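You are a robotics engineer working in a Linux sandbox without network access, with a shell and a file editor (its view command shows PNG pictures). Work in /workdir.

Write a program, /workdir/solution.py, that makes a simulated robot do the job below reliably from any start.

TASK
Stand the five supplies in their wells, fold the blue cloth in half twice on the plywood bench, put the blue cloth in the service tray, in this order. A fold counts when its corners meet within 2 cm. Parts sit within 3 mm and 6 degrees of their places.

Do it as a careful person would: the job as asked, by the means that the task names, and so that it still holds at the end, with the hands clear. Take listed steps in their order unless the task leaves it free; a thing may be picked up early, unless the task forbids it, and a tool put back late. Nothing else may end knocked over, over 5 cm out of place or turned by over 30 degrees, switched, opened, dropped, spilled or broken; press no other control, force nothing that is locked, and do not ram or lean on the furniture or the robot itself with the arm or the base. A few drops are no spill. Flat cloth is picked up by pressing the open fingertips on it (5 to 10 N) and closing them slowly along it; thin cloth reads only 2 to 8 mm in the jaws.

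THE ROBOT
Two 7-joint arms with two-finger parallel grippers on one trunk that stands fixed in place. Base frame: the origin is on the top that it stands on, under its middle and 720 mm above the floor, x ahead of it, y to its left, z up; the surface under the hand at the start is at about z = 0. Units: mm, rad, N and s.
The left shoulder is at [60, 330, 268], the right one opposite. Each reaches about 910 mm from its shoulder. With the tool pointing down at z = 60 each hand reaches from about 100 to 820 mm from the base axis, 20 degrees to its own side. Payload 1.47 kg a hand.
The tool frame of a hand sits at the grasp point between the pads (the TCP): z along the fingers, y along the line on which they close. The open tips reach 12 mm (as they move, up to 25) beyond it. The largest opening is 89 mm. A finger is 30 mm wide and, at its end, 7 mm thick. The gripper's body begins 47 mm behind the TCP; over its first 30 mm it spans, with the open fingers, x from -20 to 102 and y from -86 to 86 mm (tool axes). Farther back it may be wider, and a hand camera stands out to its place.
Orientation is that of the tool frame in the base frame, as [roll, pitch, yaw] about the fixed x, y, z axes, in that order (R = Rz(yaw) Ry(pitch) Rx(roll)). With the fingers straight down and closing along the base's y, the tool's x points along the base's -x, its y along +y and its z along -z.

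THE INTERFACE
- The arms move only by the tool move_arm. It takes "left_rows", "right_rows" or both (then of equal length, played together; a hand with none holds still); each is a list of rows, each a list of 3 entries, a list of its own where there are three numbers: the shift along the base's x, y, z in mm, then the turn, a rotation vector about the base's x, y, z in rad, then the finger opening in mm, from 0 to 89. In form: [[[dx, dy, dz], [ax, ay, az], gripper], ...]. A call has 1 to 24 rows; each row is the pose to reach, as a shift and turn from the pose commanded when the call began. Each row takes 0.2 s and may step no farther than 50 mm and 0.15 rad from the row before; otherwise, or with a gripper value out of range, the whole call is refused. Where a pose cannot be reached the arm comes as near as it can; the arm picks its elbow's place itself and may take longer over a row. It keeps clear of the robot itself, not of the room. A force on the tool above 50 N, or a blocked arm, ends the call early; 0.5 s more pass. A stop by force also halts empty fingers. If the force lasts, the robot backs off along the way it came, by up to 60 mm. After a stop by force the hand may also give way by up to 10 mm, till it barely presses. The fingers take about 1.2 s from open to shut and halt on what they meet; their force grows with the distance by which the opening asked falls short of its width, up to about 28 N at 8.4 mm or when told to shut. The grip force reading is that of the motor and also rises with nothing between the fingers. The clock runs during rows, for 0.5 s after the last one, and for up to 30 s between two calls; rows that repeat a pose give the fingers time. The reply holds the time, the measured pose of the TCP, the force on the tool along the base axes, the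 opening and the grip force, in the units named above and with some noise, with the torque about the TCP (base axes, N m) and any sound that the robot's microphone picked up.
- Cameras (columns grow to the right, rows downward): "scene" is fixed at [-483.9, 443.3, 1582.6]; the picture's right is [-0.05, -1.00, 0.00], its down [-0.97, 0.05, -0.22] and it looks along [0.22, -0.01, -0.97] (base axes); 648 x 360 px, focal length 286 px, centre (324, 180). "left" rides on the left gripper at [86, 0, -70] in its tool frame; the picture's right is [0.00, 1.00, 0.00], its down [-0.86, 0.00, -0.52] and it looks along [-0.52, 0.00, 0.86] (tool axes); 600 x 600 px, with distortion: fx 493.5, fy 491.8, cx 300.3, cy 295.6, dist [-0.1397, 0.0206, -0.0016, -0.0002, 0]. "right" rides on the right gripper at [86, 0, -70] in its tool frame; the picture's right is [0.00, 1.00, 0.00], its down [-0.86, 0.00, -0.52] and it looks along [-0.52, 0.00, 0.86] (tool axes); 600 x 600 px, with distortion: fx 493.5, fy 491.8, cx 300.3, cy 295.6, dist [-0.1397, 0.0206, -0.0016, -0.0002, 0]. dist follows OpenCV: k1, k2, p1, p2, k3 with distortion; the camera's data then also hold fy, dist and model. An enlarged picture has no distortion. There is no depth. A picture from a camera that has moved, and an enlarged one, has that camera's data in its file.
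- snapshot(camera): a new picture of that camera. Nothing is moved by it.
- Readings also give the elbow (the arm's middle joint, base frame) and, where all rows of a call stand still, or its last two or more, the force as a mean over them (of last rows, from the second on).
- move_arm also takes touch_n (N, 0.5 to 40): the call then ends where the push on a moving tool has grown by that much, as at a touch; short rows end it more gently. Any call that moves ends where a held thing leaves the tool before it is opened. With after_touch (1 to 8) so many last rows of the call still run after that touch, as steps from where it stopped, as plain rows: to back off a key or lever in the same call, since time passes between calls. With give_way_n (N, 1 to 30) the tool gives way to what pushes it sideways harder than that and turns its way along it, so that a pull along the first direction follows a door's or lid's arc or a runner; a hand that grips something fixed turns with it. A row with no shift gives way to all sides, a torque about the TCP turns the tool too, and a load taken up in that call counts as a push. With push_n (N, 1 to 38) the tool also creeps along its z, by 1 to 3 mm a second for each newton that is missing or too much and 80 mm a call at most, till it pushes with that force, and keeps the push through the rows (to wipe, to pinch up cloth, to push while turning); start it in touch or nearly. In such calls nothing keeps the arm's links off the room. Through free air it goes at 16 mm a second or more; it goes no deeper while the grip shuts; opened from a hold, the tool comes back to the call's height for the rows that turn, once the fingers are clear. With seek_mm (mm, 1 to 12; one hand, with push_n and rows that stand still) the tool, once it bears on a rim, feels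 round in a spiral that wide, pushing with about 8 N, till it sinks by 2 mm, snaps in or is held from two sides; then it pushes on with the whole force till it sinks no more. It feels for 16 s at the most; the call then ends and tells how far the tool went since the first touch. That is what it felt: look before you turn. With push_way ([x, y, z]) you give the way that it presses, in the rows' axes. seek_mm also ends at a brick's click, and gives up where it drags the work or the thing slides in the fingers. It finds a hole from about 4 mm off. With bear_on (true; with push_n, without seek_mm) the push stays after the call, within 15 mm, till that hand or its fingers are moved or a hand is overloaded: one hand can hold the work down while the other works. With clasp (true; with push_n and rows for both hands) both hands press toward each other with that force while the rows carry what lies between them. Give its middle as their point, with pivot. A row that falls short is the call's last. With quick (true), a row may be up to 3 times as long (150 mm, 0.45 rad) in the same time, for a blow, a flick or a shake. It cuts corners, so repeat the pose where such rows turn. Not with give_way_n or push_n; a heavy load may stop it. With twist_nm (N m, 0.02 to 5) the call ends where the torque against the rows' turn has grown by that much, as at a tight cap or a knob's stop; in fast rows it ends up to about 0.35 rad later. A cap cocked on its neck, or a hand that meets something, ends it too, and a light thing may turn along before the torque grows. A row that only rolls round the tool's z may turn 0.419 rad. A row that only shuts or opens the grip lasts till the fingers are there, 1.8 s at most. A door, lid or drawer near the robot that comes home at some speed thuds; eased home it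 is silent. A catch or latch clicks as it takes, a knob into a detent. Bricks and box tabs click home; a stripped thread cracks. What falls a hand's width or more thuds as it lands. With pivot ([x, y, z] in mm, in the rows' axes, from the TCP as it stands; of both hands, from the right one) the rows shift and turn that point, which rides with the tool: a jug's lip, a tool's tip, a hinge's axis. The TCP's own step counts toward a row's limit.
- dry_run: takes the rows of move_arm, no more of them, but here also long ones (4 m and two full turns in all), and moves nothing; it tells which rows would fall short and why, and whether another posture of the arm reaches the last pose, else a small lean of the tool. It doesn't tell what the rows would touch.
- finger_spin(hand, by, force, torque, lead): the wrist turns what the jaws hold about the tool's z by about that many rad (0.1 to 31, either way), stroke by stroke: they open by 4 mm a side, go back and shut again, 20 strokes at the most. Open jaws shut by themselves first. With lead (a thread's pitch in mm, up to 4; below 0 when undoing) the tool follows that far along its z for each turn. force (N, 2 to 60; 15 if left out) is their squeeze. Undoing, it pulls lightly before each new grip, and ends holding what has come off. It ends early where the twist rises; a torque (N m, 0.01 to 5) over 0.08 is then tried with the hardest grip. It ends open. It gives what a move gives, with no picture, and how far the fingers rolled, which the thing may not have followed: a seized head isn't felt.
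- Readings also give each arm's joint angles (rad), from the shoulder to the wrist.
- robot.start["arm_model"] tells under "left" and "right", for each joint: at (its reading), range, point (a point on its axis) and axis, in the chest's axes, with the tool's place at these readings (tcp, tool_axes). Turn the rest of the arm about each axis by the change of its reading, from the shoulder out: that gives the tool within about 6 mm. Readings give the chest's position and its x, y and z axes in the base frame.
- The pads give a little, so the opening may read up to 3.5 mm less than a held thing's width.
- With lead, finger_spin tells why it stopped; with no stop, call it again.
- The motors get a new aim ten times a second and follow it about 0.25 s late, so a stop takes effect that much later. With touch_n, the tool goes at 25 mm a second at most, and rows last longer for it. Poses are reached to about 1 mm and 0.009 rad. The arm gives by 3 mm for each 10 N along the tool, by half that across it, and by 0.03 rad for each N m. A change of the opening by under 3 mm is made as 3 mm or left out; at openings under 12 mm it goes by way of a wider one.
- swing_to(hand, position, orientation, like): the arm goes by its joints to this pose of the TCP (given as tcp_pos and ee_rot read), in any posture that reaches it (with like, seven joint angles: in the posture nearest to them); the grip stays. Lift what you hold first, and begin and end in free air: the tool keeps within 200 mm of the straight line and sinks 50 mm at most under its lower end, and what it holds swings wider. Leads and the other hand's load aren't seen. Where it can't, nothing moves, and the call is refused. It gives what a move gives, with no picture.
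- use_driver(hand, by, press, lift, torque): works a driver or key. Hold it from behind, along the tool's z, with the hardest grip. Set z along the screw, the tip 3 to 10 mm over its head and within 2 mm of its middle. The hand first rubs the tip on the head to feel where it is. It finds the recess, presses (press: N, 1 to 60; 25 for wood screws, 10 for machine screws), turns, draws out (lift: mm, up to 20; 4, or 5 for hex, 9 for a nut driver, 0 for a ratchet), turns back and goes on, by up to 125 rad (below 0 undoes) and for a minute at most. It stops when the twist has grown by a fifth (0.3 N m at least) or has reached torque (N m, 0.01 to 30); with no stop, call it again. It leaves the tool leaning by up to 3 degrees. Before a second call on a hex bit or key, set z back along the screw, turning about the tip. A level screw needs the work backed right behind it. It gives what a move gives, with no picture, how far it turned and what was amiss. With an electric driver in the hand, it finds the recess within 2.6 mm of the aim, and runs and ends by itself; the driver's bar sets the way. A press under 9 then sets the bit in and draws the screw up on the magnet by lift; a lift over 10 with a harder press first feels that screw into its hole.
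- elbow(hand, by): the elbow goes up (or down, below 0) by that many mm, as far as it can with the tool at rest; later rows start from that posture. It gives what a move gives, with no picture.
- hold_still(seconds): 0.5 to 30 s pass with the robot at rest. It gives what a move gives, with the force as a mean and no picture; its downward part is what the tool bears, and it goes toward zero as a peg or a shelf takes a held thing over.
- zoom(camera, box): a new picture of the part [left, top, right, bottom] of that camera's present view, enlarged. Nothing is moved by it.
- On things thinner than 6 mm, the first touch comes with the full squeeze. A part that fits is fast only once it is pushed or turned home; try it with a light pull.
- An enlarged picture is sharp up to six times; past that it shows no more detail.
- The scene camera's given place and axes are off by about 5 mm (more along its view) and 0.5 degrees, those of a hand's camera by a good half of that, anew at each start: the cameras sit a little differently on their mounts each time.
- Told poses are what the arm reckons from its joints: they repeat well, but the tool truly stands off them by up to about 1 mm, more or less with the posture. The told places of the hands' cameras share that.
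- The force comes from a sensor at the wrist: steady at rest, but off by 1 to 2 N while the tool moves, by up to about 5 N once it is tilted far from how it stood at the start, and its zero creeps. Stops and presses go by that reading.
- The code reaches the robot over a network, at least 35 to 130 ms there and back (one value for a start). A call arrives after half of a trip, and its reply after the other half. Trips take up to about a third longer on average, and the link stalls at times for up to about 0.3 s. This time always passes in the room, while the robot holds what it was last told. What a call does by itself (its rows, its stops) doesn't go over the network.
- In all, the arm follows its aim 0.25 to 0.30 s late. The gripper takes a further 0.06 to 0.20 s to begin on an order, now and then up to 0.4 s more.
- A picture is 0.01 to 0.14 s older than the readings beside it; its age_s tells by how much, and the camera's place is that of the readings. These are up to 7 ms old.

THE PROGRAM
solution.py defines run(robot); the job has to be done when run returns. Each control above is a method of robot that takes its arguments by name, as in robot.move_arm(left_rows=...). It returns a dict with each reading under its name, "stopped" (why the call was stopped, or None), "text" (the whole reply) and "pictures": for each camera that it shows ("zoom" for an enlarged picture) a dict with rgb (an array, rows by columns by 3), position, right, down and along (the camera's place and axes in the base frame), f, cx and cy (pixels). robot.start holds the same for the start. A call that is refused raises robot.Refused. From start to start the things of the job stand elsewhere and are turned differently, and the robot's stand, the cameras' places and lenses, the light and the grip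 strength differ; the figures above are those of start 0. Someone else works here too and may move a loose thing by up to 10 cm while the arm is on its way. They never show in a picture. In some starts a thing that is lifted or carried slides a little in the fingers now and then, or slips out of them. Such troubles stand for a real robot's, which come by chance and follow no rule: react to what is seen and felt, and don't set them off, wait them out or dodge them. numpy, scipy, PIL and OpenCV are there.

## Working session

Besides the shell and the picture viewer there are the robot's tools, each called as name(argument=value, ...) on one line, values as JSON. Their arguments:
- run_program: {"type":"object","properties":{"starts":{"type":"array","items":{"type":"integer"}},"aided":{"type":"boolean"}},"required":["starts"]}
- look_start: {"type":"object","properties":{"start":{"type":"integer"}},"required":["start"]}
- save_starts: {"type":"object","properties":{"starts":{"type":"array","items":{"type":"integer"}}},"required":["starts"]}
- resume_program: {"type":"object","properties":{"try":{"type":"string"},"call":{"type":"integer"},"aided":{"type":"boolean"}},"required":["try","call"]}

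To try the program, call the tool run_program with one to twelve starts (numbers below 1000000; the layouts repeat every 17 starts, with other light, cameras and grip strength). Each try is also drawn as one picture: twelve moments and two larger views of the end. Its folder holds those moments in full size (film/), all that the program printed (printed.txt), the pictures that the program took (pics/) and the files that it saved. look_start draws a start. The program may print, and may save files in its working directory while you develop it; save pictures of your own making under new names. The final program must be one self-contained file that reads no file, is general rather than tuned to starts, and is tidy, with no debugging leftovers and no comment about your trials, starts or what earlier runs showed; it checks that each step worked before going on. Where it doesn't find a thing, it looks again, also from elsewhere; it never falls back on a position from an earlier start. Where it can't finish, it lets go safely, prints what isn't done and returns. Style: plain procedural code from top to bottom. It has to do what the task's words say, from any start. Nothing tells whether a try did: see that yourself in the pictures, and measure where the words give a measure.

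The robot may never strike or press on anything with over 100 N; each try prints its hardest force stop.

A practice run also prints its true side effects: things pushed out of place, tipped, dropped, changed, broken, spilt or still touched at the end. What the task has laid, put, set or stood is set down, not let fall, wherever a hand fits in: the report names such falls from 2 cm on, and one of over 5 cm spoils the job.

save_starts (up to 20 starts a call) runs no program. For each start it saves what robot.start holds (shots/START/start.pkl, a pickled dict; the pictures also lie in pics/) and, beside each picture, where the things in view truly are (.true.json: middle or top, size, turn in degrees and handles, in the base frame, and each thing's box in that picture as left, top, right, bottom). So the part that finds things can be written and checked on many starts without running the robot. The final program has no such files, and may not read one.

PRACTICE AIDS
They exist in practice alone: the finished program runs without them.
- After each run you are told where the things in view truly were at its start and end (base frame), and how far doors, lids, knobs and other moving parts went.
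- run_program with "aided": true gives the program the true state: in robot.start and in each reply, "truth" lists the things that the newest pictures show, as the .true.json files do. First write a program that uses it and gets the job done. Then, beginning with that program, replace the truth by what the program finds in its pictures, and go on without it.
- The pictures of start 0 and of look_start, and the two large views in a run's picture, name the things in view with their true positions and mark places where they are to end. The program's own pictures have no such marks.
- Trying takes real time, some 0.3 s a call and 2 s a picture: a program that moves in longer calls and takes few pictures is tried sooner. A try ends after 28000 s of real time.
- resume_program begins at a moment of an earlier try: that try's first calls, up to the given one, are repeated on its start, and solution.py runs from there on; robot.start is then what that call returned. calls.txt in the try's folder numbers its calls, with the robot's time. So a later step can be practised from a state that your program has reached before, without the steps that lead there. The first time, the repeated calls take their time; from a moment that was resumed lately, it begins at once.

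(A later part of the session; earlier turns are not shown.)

View /tmp/m.png

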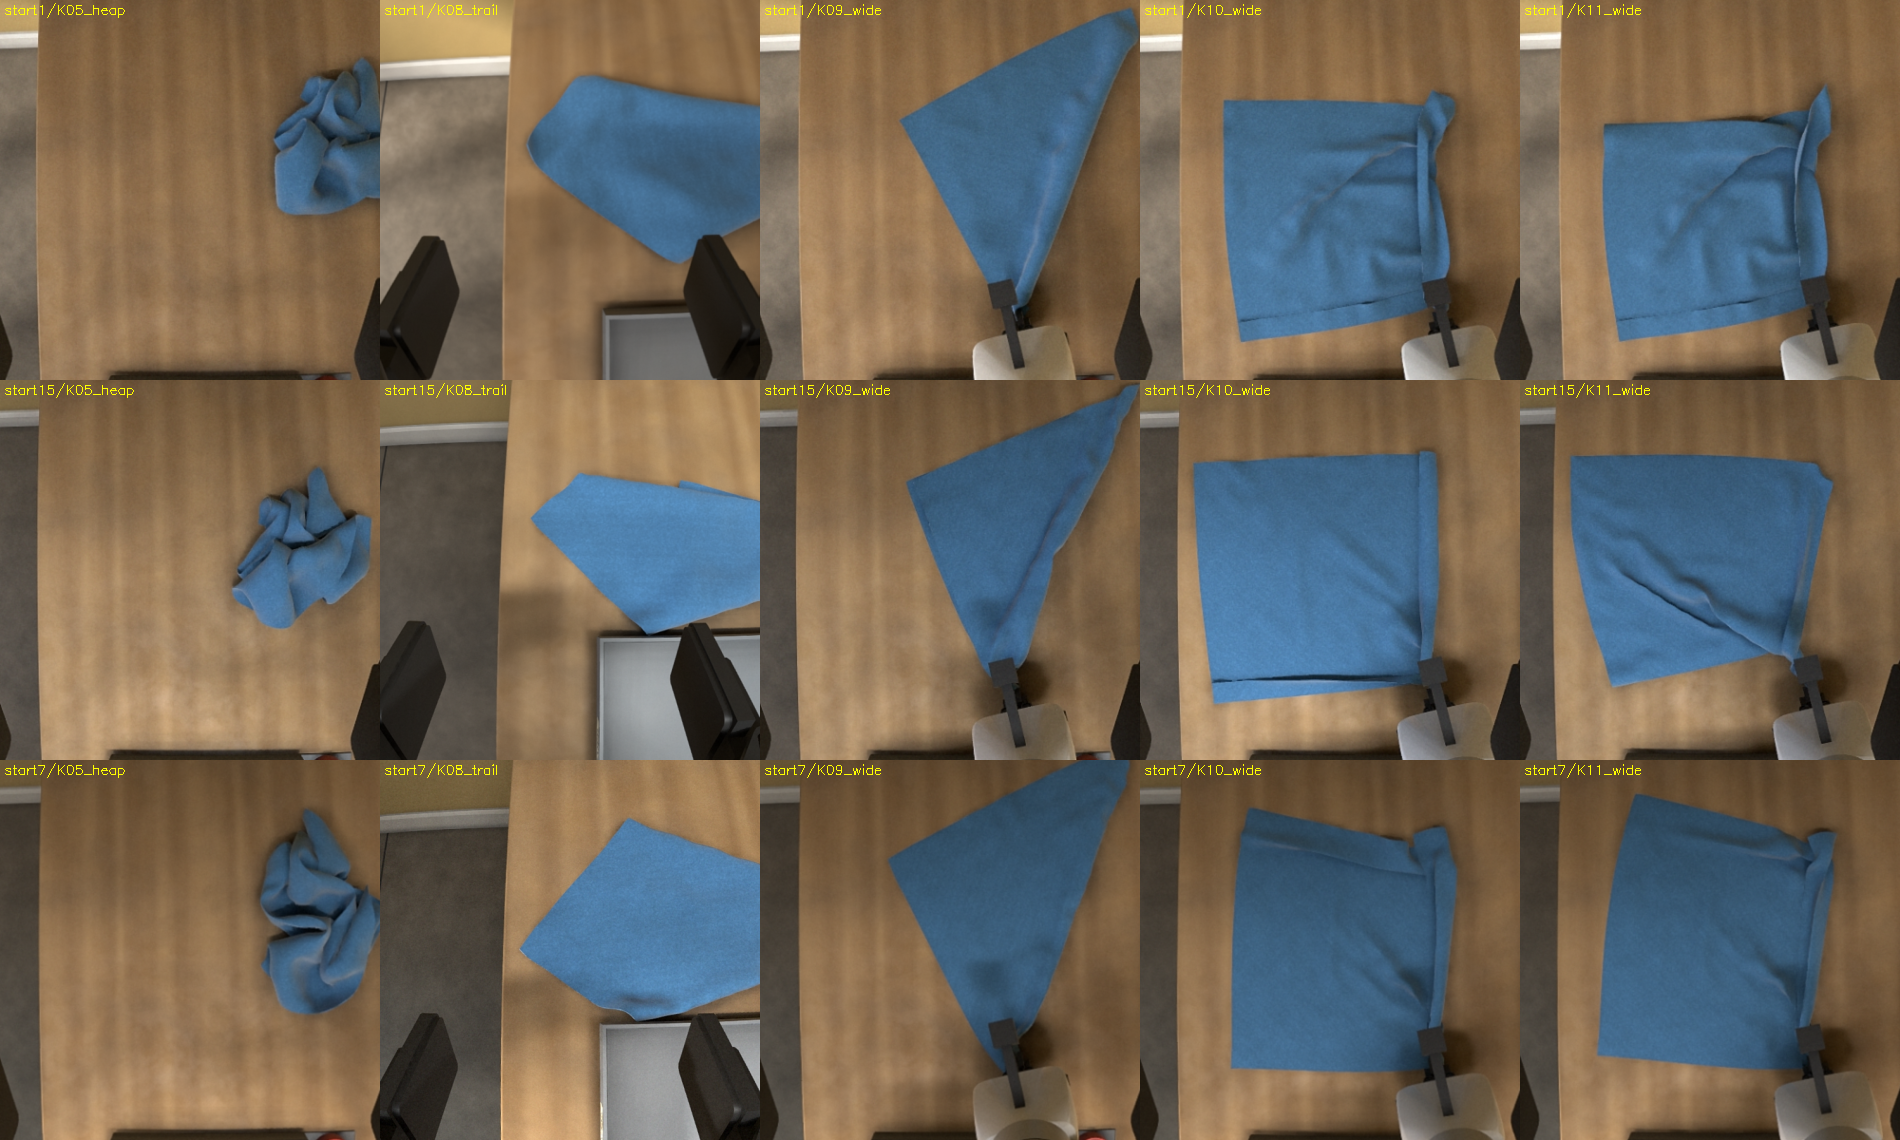

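```bash
cd /workdir && for r in $(ls runs | awk -F_ '$1>=55'); do echo "$r $(grep -h 'note bare' runs/$r/log.txt | awk '{printf "%s:%s/%s ", substr($3,1,1),$4,$5}')"; done; grep -E "CLOTH|note" runs/066*/log.txt | cut -c1-170; cat src/2_tray.py | sed -n 1,60p
```

```text
055_start0 
056_start0 
057_start0 
058_start0 
059_start0 r:0.0/1.9 
060_start0 l:0.0/2.3 r:0.0/2.7 l:0.0/6.1 r:0.01/10.3 
061_start0 l:0.0/1.9 r:0.0/1.9 
062_start0 l:0.0/1.5 l:0.0/1.9 r:0.0/2.3 
063_start0 l:0.0/1.9 r:0.0/1.5 
064_start0 l:0.0/2.3 r:0.0/2.3 
065_start0 l:0.0/2.3 r:0.0/1.9 l:0.0/4.2 r:0.0/7.6 l:0.0/2.7 r:0.0/3.0 
066_start0 l:0.0/1.9 r:0.0/1.9 l:0.0/3.0 r:0.0/3.4 l:0.0/6.5 r:0.0/4.6 
067_start0 l:0.0/2.7 r:0.0/2.7 
068_start0 l:0.0/2.7 r:0.0/1.9 
069_start0 l:0.0/2.3 r:0.0/2.3 
070_start5 
   CLOTH flat 131 [[890, 332, 3], [553, 334, 2], [564, 8, 1], [880, 7, 6]] [337, 326, 316, 325, 460, 462] 0.95 13.0
   note corners [[889.0, 336.0], [555.0, 332.0], [559.0, 6.0], [877.0, 6.0]]
   note bare left 0.0 1.9
   CLOTH bare 149 [[885, 298, 34], [565, 299, 1], [559, 8, 1], [881, 7, 6]] [321, 291, 322, 292, 437, 430] 0.82 36.0
   note bare right 0.0 1.9
   CLOTH bare 149 [[885, 298, 34], [565, 299, 1], [559, 8, 1], [881, 7, 6]] [321, 291, 322, 292, 437, 430] 0.82 36.0
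   note ahead left [519. 297.] [518.9 300.3] 1.0 0.86
   CLOTH ahead 161 [[858, 174, 91], [561, 188, 61], [520, 293, 2], [851, 301, 1]] [299, 128, 332, 156, 370, 317] 0.59 92.0
   note ahead right [851. 299.] [852.  299.6] 1.0 0.86
   CLOTH ahead 161 [[858, 174, 91], [561, 188, 61], [520, 293, 2], [851, 301, 1]] [299, 128, 332, 156, 370, 317] 0.59 92.0
   CLOTH placed 165 [[850, 270, 12], [544, 272, 3], [519, 300, 2], [850, 301, 1]] [306, 38, 331, 33, 332, 307] 0.52 17.0
   CLOTH smoothed 170 [[850, 291, 7], [539, 290, 2], [523, 316, 5], [851, 301, 3]] [311, 31, 329, 11, 328, 313] 0.51 15.0
   CLOTH strip 179 [[851, 292, 6], [535, 291, 3], [521, 316, 2], [851, 301, 1]] [315, 29, 331, 10, 330, 316] 0.51 16.0
   note corners [[852.0, 299.0], [523.0, 313.0], [508.0, 147.0], [851.0, 130.0]]
   CLOTH turned 196 [[692, -20, 6], [668, 295, 3], [693, 311, 1], [701, -20, 1]] [316, 30, 331, 11, 331, 316] 0.51 15.0
   note corners [[694.0, 310.0], [528.0, 310.0], [535.0, -32.0], [703.0, -22.0]]
   note bare left 0.0 3.0
   CLOTH bare 214 [[687, -15, 6], [655, 266, 51], [681, 278, 41], [696, -16, 2]] [286, 30, 296, 10, 295, 289] 0.45 51.0
   note bare right 0.0 3.4
   CLOTH bare 214 [[687, -15, 6], [655, 267, 51], [681, 278, 41], [696, -16, 2]] [287, 30, 296, 10, 295, 289] 0.45 51.0
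   note ahead left [506. 319.] [505.1 325.7] 1.0 0.86
   CLOTH ahead 225 [[673, 317, 1], [654, 161, 102], [660, 176, 95], [670, 322, 5]] [187, 18, 172, 7, 170, 189] 0.31 103.0
   note ahead right [666. 323.] [670.3 321.1] 1.0 0.97
   CLOTH ahead 225 [[673, 317, 1], [654, 161, 103], [660, 176, 95], [670, 322, 5]] [188, 18, 172, 7, 170, 189] 0.31 103.0
   CLOTH placed 229 [[676, 317, 7], [634, 296, 29], [657, 310, 20], [672, 322, 12]] [52, 29, 21, 9, 24, 50] 0.25 29.0
   CLOTH square 238 [[677, 313, 1], [633, 313, 20], [656, 317, 5], [674, 320, 4]] [48, 28, 18, 8, 21, 45] 0.25 29.0
   note corners [[678.0, 319.0], [509.0, 324.0], [494.0, 163.0], [669.0, 159.0]]
   note bare left 0.0 6.5
   CLOTH bare 255 [[662, 291, 35], [633, 279, 60], [657, 291, 45], [658, 296, 37]] [40, 31, 10, 6, 11, 38] 0.19 64.0
   note bare right 0.0 4.6
   CLOTH bare 255 [[662, 291, 35], [633, 279, 60], [657, 291, 45], [658, 296, 37]] [40, 31, 10, 6, 11, 38] 0.19 64.0
   CLOTH laid 261 [[443, 215, 17], [412, 204, 42], [436, 216, 28], [438, 223, 19]] [41, 31, 12, 9, 13, 40] 0.2 45.0
   CLOTH tray 270 [[441, 223, 5], [413, 229, 33], [437, 229, 16], [443, 231, 7]] [40, 29, 11, 7, 13, 39] 0.23 45.0


# ---------------------------------------------------------------- the tray and its wells

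# Diameter, height, diameter of the cap, colours of body and cap, and the well's place along the row.
SUPPLIES = {
    'contact spray can': (38, 100, 35.4, 'red', 'red', 94.5),
    'flux bottle': (32, 70, 17.4, 'yellow', 'dark', 44.5),
    'solder tube': (24, 70, 22.0, 'green', 'dark', 0.5),
    'glue tube': (20, 60, 18.4, 'orange', 'dark', -39.5),
    'paste jar': (44, 48, 40.6, 'cream', 'dark', -91.5)}
WELL_AT = np.array([supply[5] for supply in SUPPLIES.values()])
RIM_RADIUS = np.array([supply[0] / 2 + 4.8 for supply in SUPPLIES.values()])
RIM_Z, FLOOR_Z, WALL_Z, MAT_Z = 24, 4, 30, 12
TRAY_HALF, COMPARTMENT_HALF = np.array([122, 156]), 117


def rim_scores(top):
    """For each well, how much the surroundings of each pixel look like its bright rim."""
    bright = np.log(cv2.GaussianBlur(top.max(2), (0, 0), 0.7) + 20)
    ridges = cv2.morphologyEx(bright, cv2.MORPH_TOPHAT, disc(9)).clip(0, 0.3)
    r = np.hypot(*np.mgrid[-34:35, -34:35])
    scores = []
    for radius in RIM_RADIUS - 1.8:
        on, off = abs(r - radius) < 1.6, abs(abs(r - radius) - 4.5) < 1.5
        scores.append(cv2.filter2D(ridges, -1, on / on.sum() - off / off.sum()))
    return scores


def rough_wells(picture, low, high):
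    """The centres of the row of wells to a millimetre or two, or None."""
    scores = rim_scores(top_view(picture, low, high, RIM_Z))
    ends = []
    for score in (scores[0], scores[-1]):
        rows, columns = np.nonzero((score == cv2.dilate(score, disc(9))) & (score > 0.02))
        ends.append(np.column_stack([columns, rows])[np.argsort(-score[rows, columns])[:60]])
    scores = [cv2.dilate(score, disc(5)) for score in scores]
    shares = (WELL_AT[:, None] - WELL_AT[0]) / (WELL_AT[-1] - WELL_AT[0])
    rows = [a + (b - a) * shares for a in ends[0] for b in ends[1] if abs(size(b - a) - np.ptp(WELL_AT)) < 9]
    totals = [sum(score[round(y), round(x)] for score, (x, y) in zip(scores, row)) for row in rows]
    note('   row score', max(totals, default=0))  #DBG
    return rows[np.argmax(totals)] + low if rows and max(totals) > 0.5 else None


def rim_centre(picture, centre, radius):
    """The centre of a well from the outer edge of its rim, or None where too little of that is seen."""
    rays = way(np.arange(0, 360, 6) * DEG).T
    for reach in (2.6, 1.6):
        steps = np.arange(-reach, reach + 0.01, 0.1)
        inner, outer = [colours_at(picture, np.dstack([centre + rays[:, None] * (radius + steps + d)[:, None],
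                                                       np.full((len(rays), len(steps)), RIM_Z)])) for d in (-0.6, 0.6)]
        contrast = cv2.GaussianBlur(np.linalg.norm(outer - inner, axis=2), (7, 1), 0)
        edge = steps[contrast.argmax(1)]
        fit = least_squares(lambda x: np.r_[rays @ x[:2] + x[2] - edge, x[2]], np.zeros(3), loss='cauchy', f_scale=0.2)
        centre = centre + fit.x[:2]
    return centre if np.mean((abs(fit.fun[:-1]) < 0.4) & (contrast.max(1) > 12)) > 0.7 else None


def wells_in(picture, low, high):
    """The centres of the wells that a picture shows well, by their number."""
```

```bash
cd /workdir && cat src/4_supplies.py; sed -n 60,124p src/2_tray.py
```

```text
# ---------------------------------------------------------------- handling the supplies (left hand)

def top_of(name, place):
    return place[2] + half_height(name, place)


def well_of(name):
    return row_of(S['row'])[list(SUPPLIES).index(name)]


def is_in_well(name, place):
    return size(place[3:]) < 0.12 and size(place[:3] - standing(name, well_of(name))[:3]) < 6


def compartment():
    return S['tray'] + across(way(S['row'][2])) * 34


def squared(axis):
    """The nearest upright or level direction."""
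    return UP if axis[2] > np.cos(np.pi / 4) else unit(axis * [1, 1, 0])


def grasp_pose(name, place, yaw, lean, along=0):
    """Open fingers round the top of a standing supply, or round a lying one at a distance from its middle."""
    diameter, height = SUPPLIES[name][:2]
    foot, axis = foot_and_axis(name, place)
    level = height - min(height - 35, 21) if stands(place) else height * 0.45 + along
    R = turning(squared(axis), axis) @ axes([0, 0, 0, *lean, yaw])
    p = backed_off(pose_with('left', foot + axis * level, R, diameter), tip_length(diameter) - 12)
    return shifted(p, up=max(0, place[2] - half_height(name, place) + 2.5 - tip_height(p)), grip=diameter + 18)


def clearance(p, others, load=()):
    """How far the fingers, the gripper's body and points of its load stay from the tray's walls and the other supplies."""
    fingers = [[x, side * (p[6] / 2 + y), z] for x in (-15, 0, 15) for side in (-1, 1) for y, z in ((0, 24), (7, 24), (11, 0), (20, -25))]
    body = [[x, y, -47] for x in (-37, 0, 37) for y in (-75, -50, -25, 0, 25, 50, 75)] + [[70, 0, -47], [102, 0, -47]]
    points = p[:3] + np.array([*fingers, *body, *load]) @ axes(p).T
    inside = abs(p[:2] - compartment()).max() < COMPARTMENT_HALF
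    aside = COMPARTMENT_HALF - abs(points[:, :2] - compartment()).max(1) if inside else (abs(points[:, :2] - S['tray']) - TRAY_HALF).max(1)
    gaps = [np.maximum(aside, points[:, 2] - np.where(inside | (points[:, 1] > S['row'][1] + 30), WALL_Z, RIM_Z))]
    for name, place in others.items():
        foot, axis = foot_and_axis(name, place)
        level = (points - foot) @ axis
        out = np.linalg.norm(points - foot - np.outer(level, axis), axis=1) - SUPPLIES[name][0] / 2
        gaps.append(np.max([out, -level, level - SUPPLIES[name][1]], 0))
    return min(np.min(gaps), 18)


def choose_grasp(name, place, grips, others):
    """Brings the hand near a supply for the plainest grip (yaw, lean, distance from the middle) that is clear and in reach.

    Each further try at a supply favours another yaw and strays more from the plainest grip."""
    tries = S['tries'][name]
    favoured = heading(place[:2] - shoulder('left')) + np.pi + (0, -0.8, 0.8, -1.4, 1.4)[tries % 5]
    poses = [grasp_pose(name, place, *grip) for grip in grips]
    gaps = [clearance(p, others) for p in poses]
    costs = [abs(p[5] - favoured) + 3 * size(p[3:5]) + max(grip[2] / 40, -grip[2] / 15) - min(gap, 12) / 3 + np.random.rand() * tries / 3
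             for p, grip, gap in zip(poses, grips, gaps)]
    for k in np.argsort(costs)[:150]:
        if gaps[k] < -3 or 'no clear posture' in rehearse('left', [poses[k]]):
            continue
        approach = [backed_off(poses[k], distance) for distance in (100, 100, 75, 48, *range(44, -5, -4))]
        if swing('left', raised(approach[0], 200)) and reachable('left', approach) and move({'left': approach[:2]}):
            return grips[k]
    return None


def holds(name):
    return -5 < opening('left') - SUPPLIES[name][0] < 3


def release(name):
    p = shifted(pose('left'), grip=min(SUPPLIES[name][0] + 14, 89))
    move({'left': [p]})
    move({'left': [backed_off(p, 45), raised(backed_off(p, 60), 150)]}, step=30)


def pick_up(name, place, grips, others):
    """Takes hold of a supply, and takes note of how it sits in the fingers."""
    grip = choose_grasp(name, place, grips, others)
    seen = None if grip is None else look_closely(name, place)
    if seen is None:
        return False
    turn = 0 if stands(place) else heading(seen[3:]) - heading(place[3:])
    p = grasp_pose(name, seen, grip[0] + turn, size(grip[1]) * way(heading(grip[1]) + turn), grip[2])
    move({'left': [backed_off(p, 48)]})
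    move({'left': [backed_off(p, 12), p]}, step=5, touch_n=5)
    reached, (foot, axis) = pose('left'), foot_and_axis(name, seen)
    S['foot'], S['axis'] = (foot - reached[:3]) @ axes(reached), axis @ axes(reached)
    if size(reached[:3] - p[:3]) < 9:
        move({'left': [shifted(reached, grip=SUPPLIES[name][0] - 12)]})
        if holds(name):
            return True
    release(name)
    return False


def held_axis():
    return axes(pose('left')) @ S['axis']


def held_pose(foot, axis, turn=0):
    """The pose that tips the held supply's axis into a direction, turns it about the vertical and has its bottom at a place."""
    R = Rot.from_euler('z', turn).as_matrix() @ turning(held_axis(), axis) @ axes(pose('left'))
    return pose_with('left', foot - R @ S['foot'], R)


def lower(by, force=4):
    """Lowers the left hand till it touches something; False if the arm can't go that way."""
    move({'left': [shifted(pose('left'), up=-by)]}, step=2.5, touch_n=force)
    return 'short by' not in S['reply']['text']


def set_down(name):
    """Lowers the held supply till it rests, moving toward the tray's middle if the arm can't; then lets go."""
    for _ in range(3):
        p = pose('left')
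        if not holds(name) or lower(p[2] + axes(p)[2] @ S['foot'] + 2):
            break
        p = shifted(pose('left'), up=15)
        move({'left': [p, shifted(p, unit(compartment() - p[:2]) * 40)]})
    release(name)


def carry(name, goal, others, onward=()):
    """Carries the held supply, no higher than its way needs, to a pose from which the onward ones are in reach."""
    (diameter, height), start = SUPPLIES[name][:2], pose('left')
    rim = np.column_stack([way(np.arange(8) * np.pi / 4).T * diameter / 2, np.zeros(8)]) @ turning(UP, S['axis']).T
    load = np.vstack([S['foot'] + S['axis'] * level + rim for level in np.linspace(0, height, 5)])

    def path(lift):
        high = shifted(start, up=lift)
        return [high, shifted(high, (goal[:2] - start[:2]) * 0.3), raised(goal, high[2]), goal]

    def room(lift):
        return min(clearance(p, others, load) for a, b in zip(path(lift), path(lift)[1:3]) for p in np.linspace(a, b, 16))
    high, *rest = path(max(range(30, 160, 10), key=lambda lift: room(lift) - lift / 25))
    move({'left': [shifted(start, up=12), high]}, step=25)
    if holds(name) and not reachable('left', [*np.linspace(rest[0], rest[1], 12), goal, *onward]):
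        move({'left': [shifted(high, up=50)]}, step=25)
        if not holds(name) or not swing('left', raised(goal, high[2] + 50)):
            return False
        rest = [goal]
    return holds(name) and move({'left': rest}, step=25) and holds(name)


def free_lane(others):
    """The place in the compartment where a lying supply has the most room to be taken at a slant."""
    def room(spot):
        lane = np.linspace(spot - V * 50, spot + V * 130, 10)
        return min([np.linalg.norm(lane - place[:2], axis=1).min() for place in others.values() if place[1] > S['row'][1] + 20] + [90])
    return max((compartment() + [u, -30] for u in (0, -50, 50)), key=room)


def roll_aside(name, place, others):
    """Rolls a lying supply a little away from what it lies against, by three light strokes of the shut fingers."""
    def room(side):
        return clearance(grasp_pose(name, place + [*side * 27, 0, 0, 0], heading(place[3:]), (0, 0)), others) + side @ unit(compartment() - place[:2])
    side = max((across(unit(place[3:])) * sign for sign in (1, -1)), key=room)
    for yaw in heading(place[3:]) + np.array([0, np.pi]):
        above = make_pose('left', (*(place[:2] - side * 3), top_of(name, place) + tip_length(0) + 8), yaw, grip=0)
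        if move({'left': [shifted(pose('left'), grip=0)]}) and swing('left', raised(above, 200)) and reachable('left', [above]):
            for stroke in range(3):
                move({'left': [shifted(above, side * 9 * stroke)] * 2})
                lower(16, 1.5)
                p = pose('left')
                move({'left': [p, p, p, shifted(p, side * 18)]}, step=3, push_n=4)
                move({'left': [shifted(pose('left'), up=12)]})
            move({'left': [raised(pose('left'), 150)]})
            break
    return None


def lay_in_tray(name, place, others):
    """Moves a lying supply to the compartment, its cap toward the front; gives the place where it was left, or None."""
    (diameter, height), along = SUPPLIES[name][:2], unit(place[3:])
    grips = [(heading(along) + turn, (along * a + across(along) * b) * DEG, s)
             for turn in (0, np.pi) for a in (0, -15, 15, -30, 30) for b in (0, -14, 14) for s in np.array([0, 0.2, -0.2, -0.33]) * height]
    if max(clearance(grasp_pose(name, place, *grip), others) for grip in grips) < -1 or S['tries'][name] % 6 == 5:
        return roll_aside(name, place, others)
    if not pick_up(name, place, grips, others):
        return None
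    spot, axis = free_lane(others), squared(held_axis())
    for direction in (V, unit(axis[:2])):
        goal = held_pose((*(spot - direction * height / 2), FLOOR_Z + diameter / 2 + 16), axis, heading(direction) - heading(axis))
        if 'no clear posture' not in rehearse('left', [raised(goal, 130)]):
            break
    carried = carry(name, goal, others)
    set_down(name)
    return lying(name, spot, direction) if carried else None


def slanted_grip(place):
    return heading(place[3:]), unit(place[3:]) * -54 * DEG, 0


def can_be_stood_up(name, place, others):
    return (np.all(abs(place[:2] - compartment() + V * 30) < [70, 30]) and size(place[3:] - V * np.pi / 2) < 0.6
            and clearance(grasp_pose(name, place, *slanted_grip(place)), others) > 2)


def stand_up(name, place, others):
    """Takes a supply that lies in the compartment at a slant and tips it upright; gives the place where it was left, or None."""
    if not pick_up(name, place, [slanted_grip(place)], others):
        return None
    spot = np.array([place[0], compartment()[1] + 55])
    path = [shifted(pose('left'), up=45), held_pose((*spot, 60), UP), held_pose((*spot, FLOOR_Z + 16), UP)]
    carried = move({'left': path}, step=30) and holds(name)
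    set_down(name)
    return standing(name, spot) if carried else None


def well_grip(name):
    """The yaw and slant that keep the hand off the right arm's pedestal at a well, and that well within reach."""
    well = well_of(name)
    if size(well - shoulder('right')) < 205:
        return 212 * DEG, 8 * DEG
    return np.pi, -size(leaning('left', (*well, SUPPLIES[name][1] + 40), [0, 0, 12], np.pi, U)[3:5])


def put_in_well(name, place, others):
    """Takes a standing supply and lowers it into its well; gives the place where it was left, or None."""
    well, (yaw, slant) = well_of(name), well_grip(name)
    if not pick_up(name, place, [(angle, way(angle) * slant, 0) for angle in np.arange(0, 360, 12) * DEG], others):
        return None
    hover = held_pose((*well, RIM_Z + 14), UP, yaw - pose('left')[5])
    seat, before = shifted(hover, up=FLOOR_Z - RIM_Z - 14), shifted(hover, V * 65, 10)
    if not carry(name, before, others, [hover, seat]):
        set_down(name)
        return None
    if move({'left': [hover, hover]}, step=5, touch_n=6) and lower(hover[2] - seat[2] + 4, 6):
        gap = pose('left')[2] - seat[2]
        note('   gap', round(gap, 1))  #DBG
        if gap > 5 and holds(name):
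            move({'left': [pose('left')] * 3}, push_n=10, seek_mm=6, push_way=[0, 0, -1])
            note('   gap after seek', round(pose('left')[2] - seat[2], 1))  #DBG
        if pose('left')[2] - seat[2] < max(7, gap - 14) or not holds(name):
            release(name)
            return standing(name, well)
    spot, p = free_lane(others) + V * 50, raised(pose('left'), hover[2] + 15)
    move({'left': [p]})
    move({'left': [shifted(p, spot - p[:2])]}, step=30)
    set_down(name)
    return None


def check_wells(names):
    """Looks at the row of wells and takes note of where it is now; gives those of the names that stand in their wells."""
    middle = S['row'][:2]
    travel('left', camera_pose('left', np.array([*(middle + V * 130), 290]), [*middle, RIM_Z], 270 * DEG))
    picture = take_picture('left')
    keep('wells', picture=picture, grey=S['grey'])  #DBG
    centres = wells_in(picture, np.round(middle) - 230, np.round(middle) + 230)
    if len(centres) > 1:
        set_row(place_of(centres))
    picture, stages = with_tones(picture), [(2.5, 5)] * 2 + [(1.2, 3)] * 2 + [(0.4, 1.3)] * 3
    fits = {name: refine([picture], name, [standing(name, well_of(name))], stages) for name in names}
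    note('   wells', list(centres), S['row'] * [1, 1, 1 / DEG], [(name[:4], round(size(place[:2] - well_of(name)), 1), round(score, 2)) for name, (place, score) in fits.items()])  #DBG
    return [name for name, (place, score) in fits.items() if score > 0.42 and is_in_well(name, place)]


def urgency(name, place):
    """Standing supplies go first, the tallest before the others; then those that lie in the tray."""
    return top_of(name, place) + 100 * stands(place) + 50 * np.all(abs(place[:2] - S['tray']) < TRAY_HALF)


def stand_supplies():
    """Brings every supply to its well; gives the names of those that aren't there."""
    done, places, surveys, S['tries'] = [], {}, 0, dict.fromkeys(SUPPLIES, 0)
    for _ in range(80):
        if len(done) == len(SUPPLIES) or surveys > 20:
            break
        waiting = [name for name in places if name not in done]
        if not waiting:
            places = {name: standing(name, well_of(name)) for name in done}
            places.update(survey([name for name in SUPPLIES if name not in done], surveys))
            done = [name for name in places if is_in_well(name, places[name])]
            surveys += 1
            continue
        name = max(waiting, key=lambda n: urgency(n, places[n]) - 200 * (S['tries'][n] // 3))
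        place = places.pop(name)
        note('== ', name, place, round(S['reply']['time']))  #DBG
        step = put_in_well if stands(place) else stand_up if can_be_stood_up(name, place, places) else lay_in_tray
        place = step(name, place, places)
        S['tries'][name] += place is None or step is lay_in_tray
        if place is None:
            places = {}
        elif is_in_well(name, place):
            seen = check_wells(done + [name])
            places = {**places, name: place} if len(seen) > len(done) else {}
            done = seen
        else:
            places[name] = place
    return [name for name in SUPPLIES if name not in done]
    """The centres of the wells that a picture shows well, by their number."""
    rough = rough_wells(picture, low, high)
    centres = [] if rough is None else [rim_centre(picture, *well) for well in zip(rough, RIM_RADIUS)]
    return {k: centre for k, centre in enumerate(centres) if centre is not None}


def row_of(place):
    """The centres of the wells for a place [u, v, turn] of the row."""
    return place[:2] + np.outer(WELL_AT, way(place[2]))


def place_of(wells):
    """The place of the row that fits the centres of two or more wells."""
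    numbers, centres = list(wells), np.array(list(wells.values()))
    along = unit((WELL_AT[numbers] - WELL_AT[numbers].mean()) @ centres)
    return np.array([*(centres.mean(0) - along * WELL_AT[numbers].mean()), heading(along)])


def set_row(place):
    S['row'], S['tray'] = place, place[:2] + across(way(place[2])) * 122 - way(place[2]) * 2


def find_tray():
    """Looks for the wells and sets the bench frame by their row; gives the picture that showed them."""
    for at in ((240, -40), (330, -220), (380, 60), (200, 150)):
        outward = heading(np.subtract(at, shoulder('left')))
        travel('left', camera_pose('left', np.array([*at, 560.]), [*at, 0], outward + 210 * DEG))
        picture = take_picture('left')
        wells = wells_in(picture, np.subtract(at, 420), np.add(at, 420))
        if len(wells) >= 3:
            place = place_of(wells)
            S['frame'] = Rot.from_euler('z', place[2]).as_matrix()
            set_row(np.array([*(place[:2] @ S['frame'][:2, :2]), 0]))
            picture = in_frame(picture, S['frame'])
            S['grey'] = np.median(top_view(picture, S['tray'] - [90, 50], S['tray'] + [90, 120], FLOOR_Z), (0, 1))
            return picture
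    return None


def camera_error(pictures):
    """The error of a camera's told place, and the row's place, from views of the wells from several sides."""
    seen = [(picture, k, project(picture, [*centre, RIM_Z])) for picture in pictures
            for k, centre in wells_in(picture, np.round(S['row'][:2]) - 170, np.round(S['row'][:2]) + 170).items()]

    def misfit(x):
        wells = np.column_stack([row_of(x[6:]), np.full(5, RIM_Z)])
        errors = [(project(corrected(picture, x[:6]), wells[k]) - pixel) * size(picture['position'] - wells[k]) / picture['f']
                  for picture, k, pixel in seen]
        return np.r_[np.ravel(errors) / 0.8, x[:3] / 2.5, x[3:6] / 0.004]
    fit = least_squares(misfit, np.r_[np.zeros(6), S['row']], x_scale='jac', loss='soft_l1', f_scale=2)
    note('   camera', len(seen), np.round(fit.x[:3], 1).tolist(), np.round(fit.x[3:6] / DEG, 2).tolist(), np.round(fit.x[6:] * [1, 1, 1 / DEG], 2).tolist(), round(np.std(fit.fun[:-6]) * 0.8, 2))  #DBG
    return fit.x[:6], fit.x[6:], len(seen)


def calibrate(hand, views, pictures=()):
    """Finds how a hand's camera truly sits; each view is the camera's offset from the row, its height and a yaw."""
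    pictures, middle = list(pictures), S['row'][:2]
    for u, v, z, yaw in views:
        travel(hand, camera_pose(hand, np.array([*(middle + [u, v]), z]), [*middle, RIM_Z], yaw * DEG))
        pictures.append(take_picture(hand))
        keep('cal', picture=pictures[-1], hand=hand, pose=pose(hand))  #DBG
    S['camera error'][hand], place, count = camera_error(pictures)
    if hand == 'left':
        set_row(place)
    return count >= 8
```

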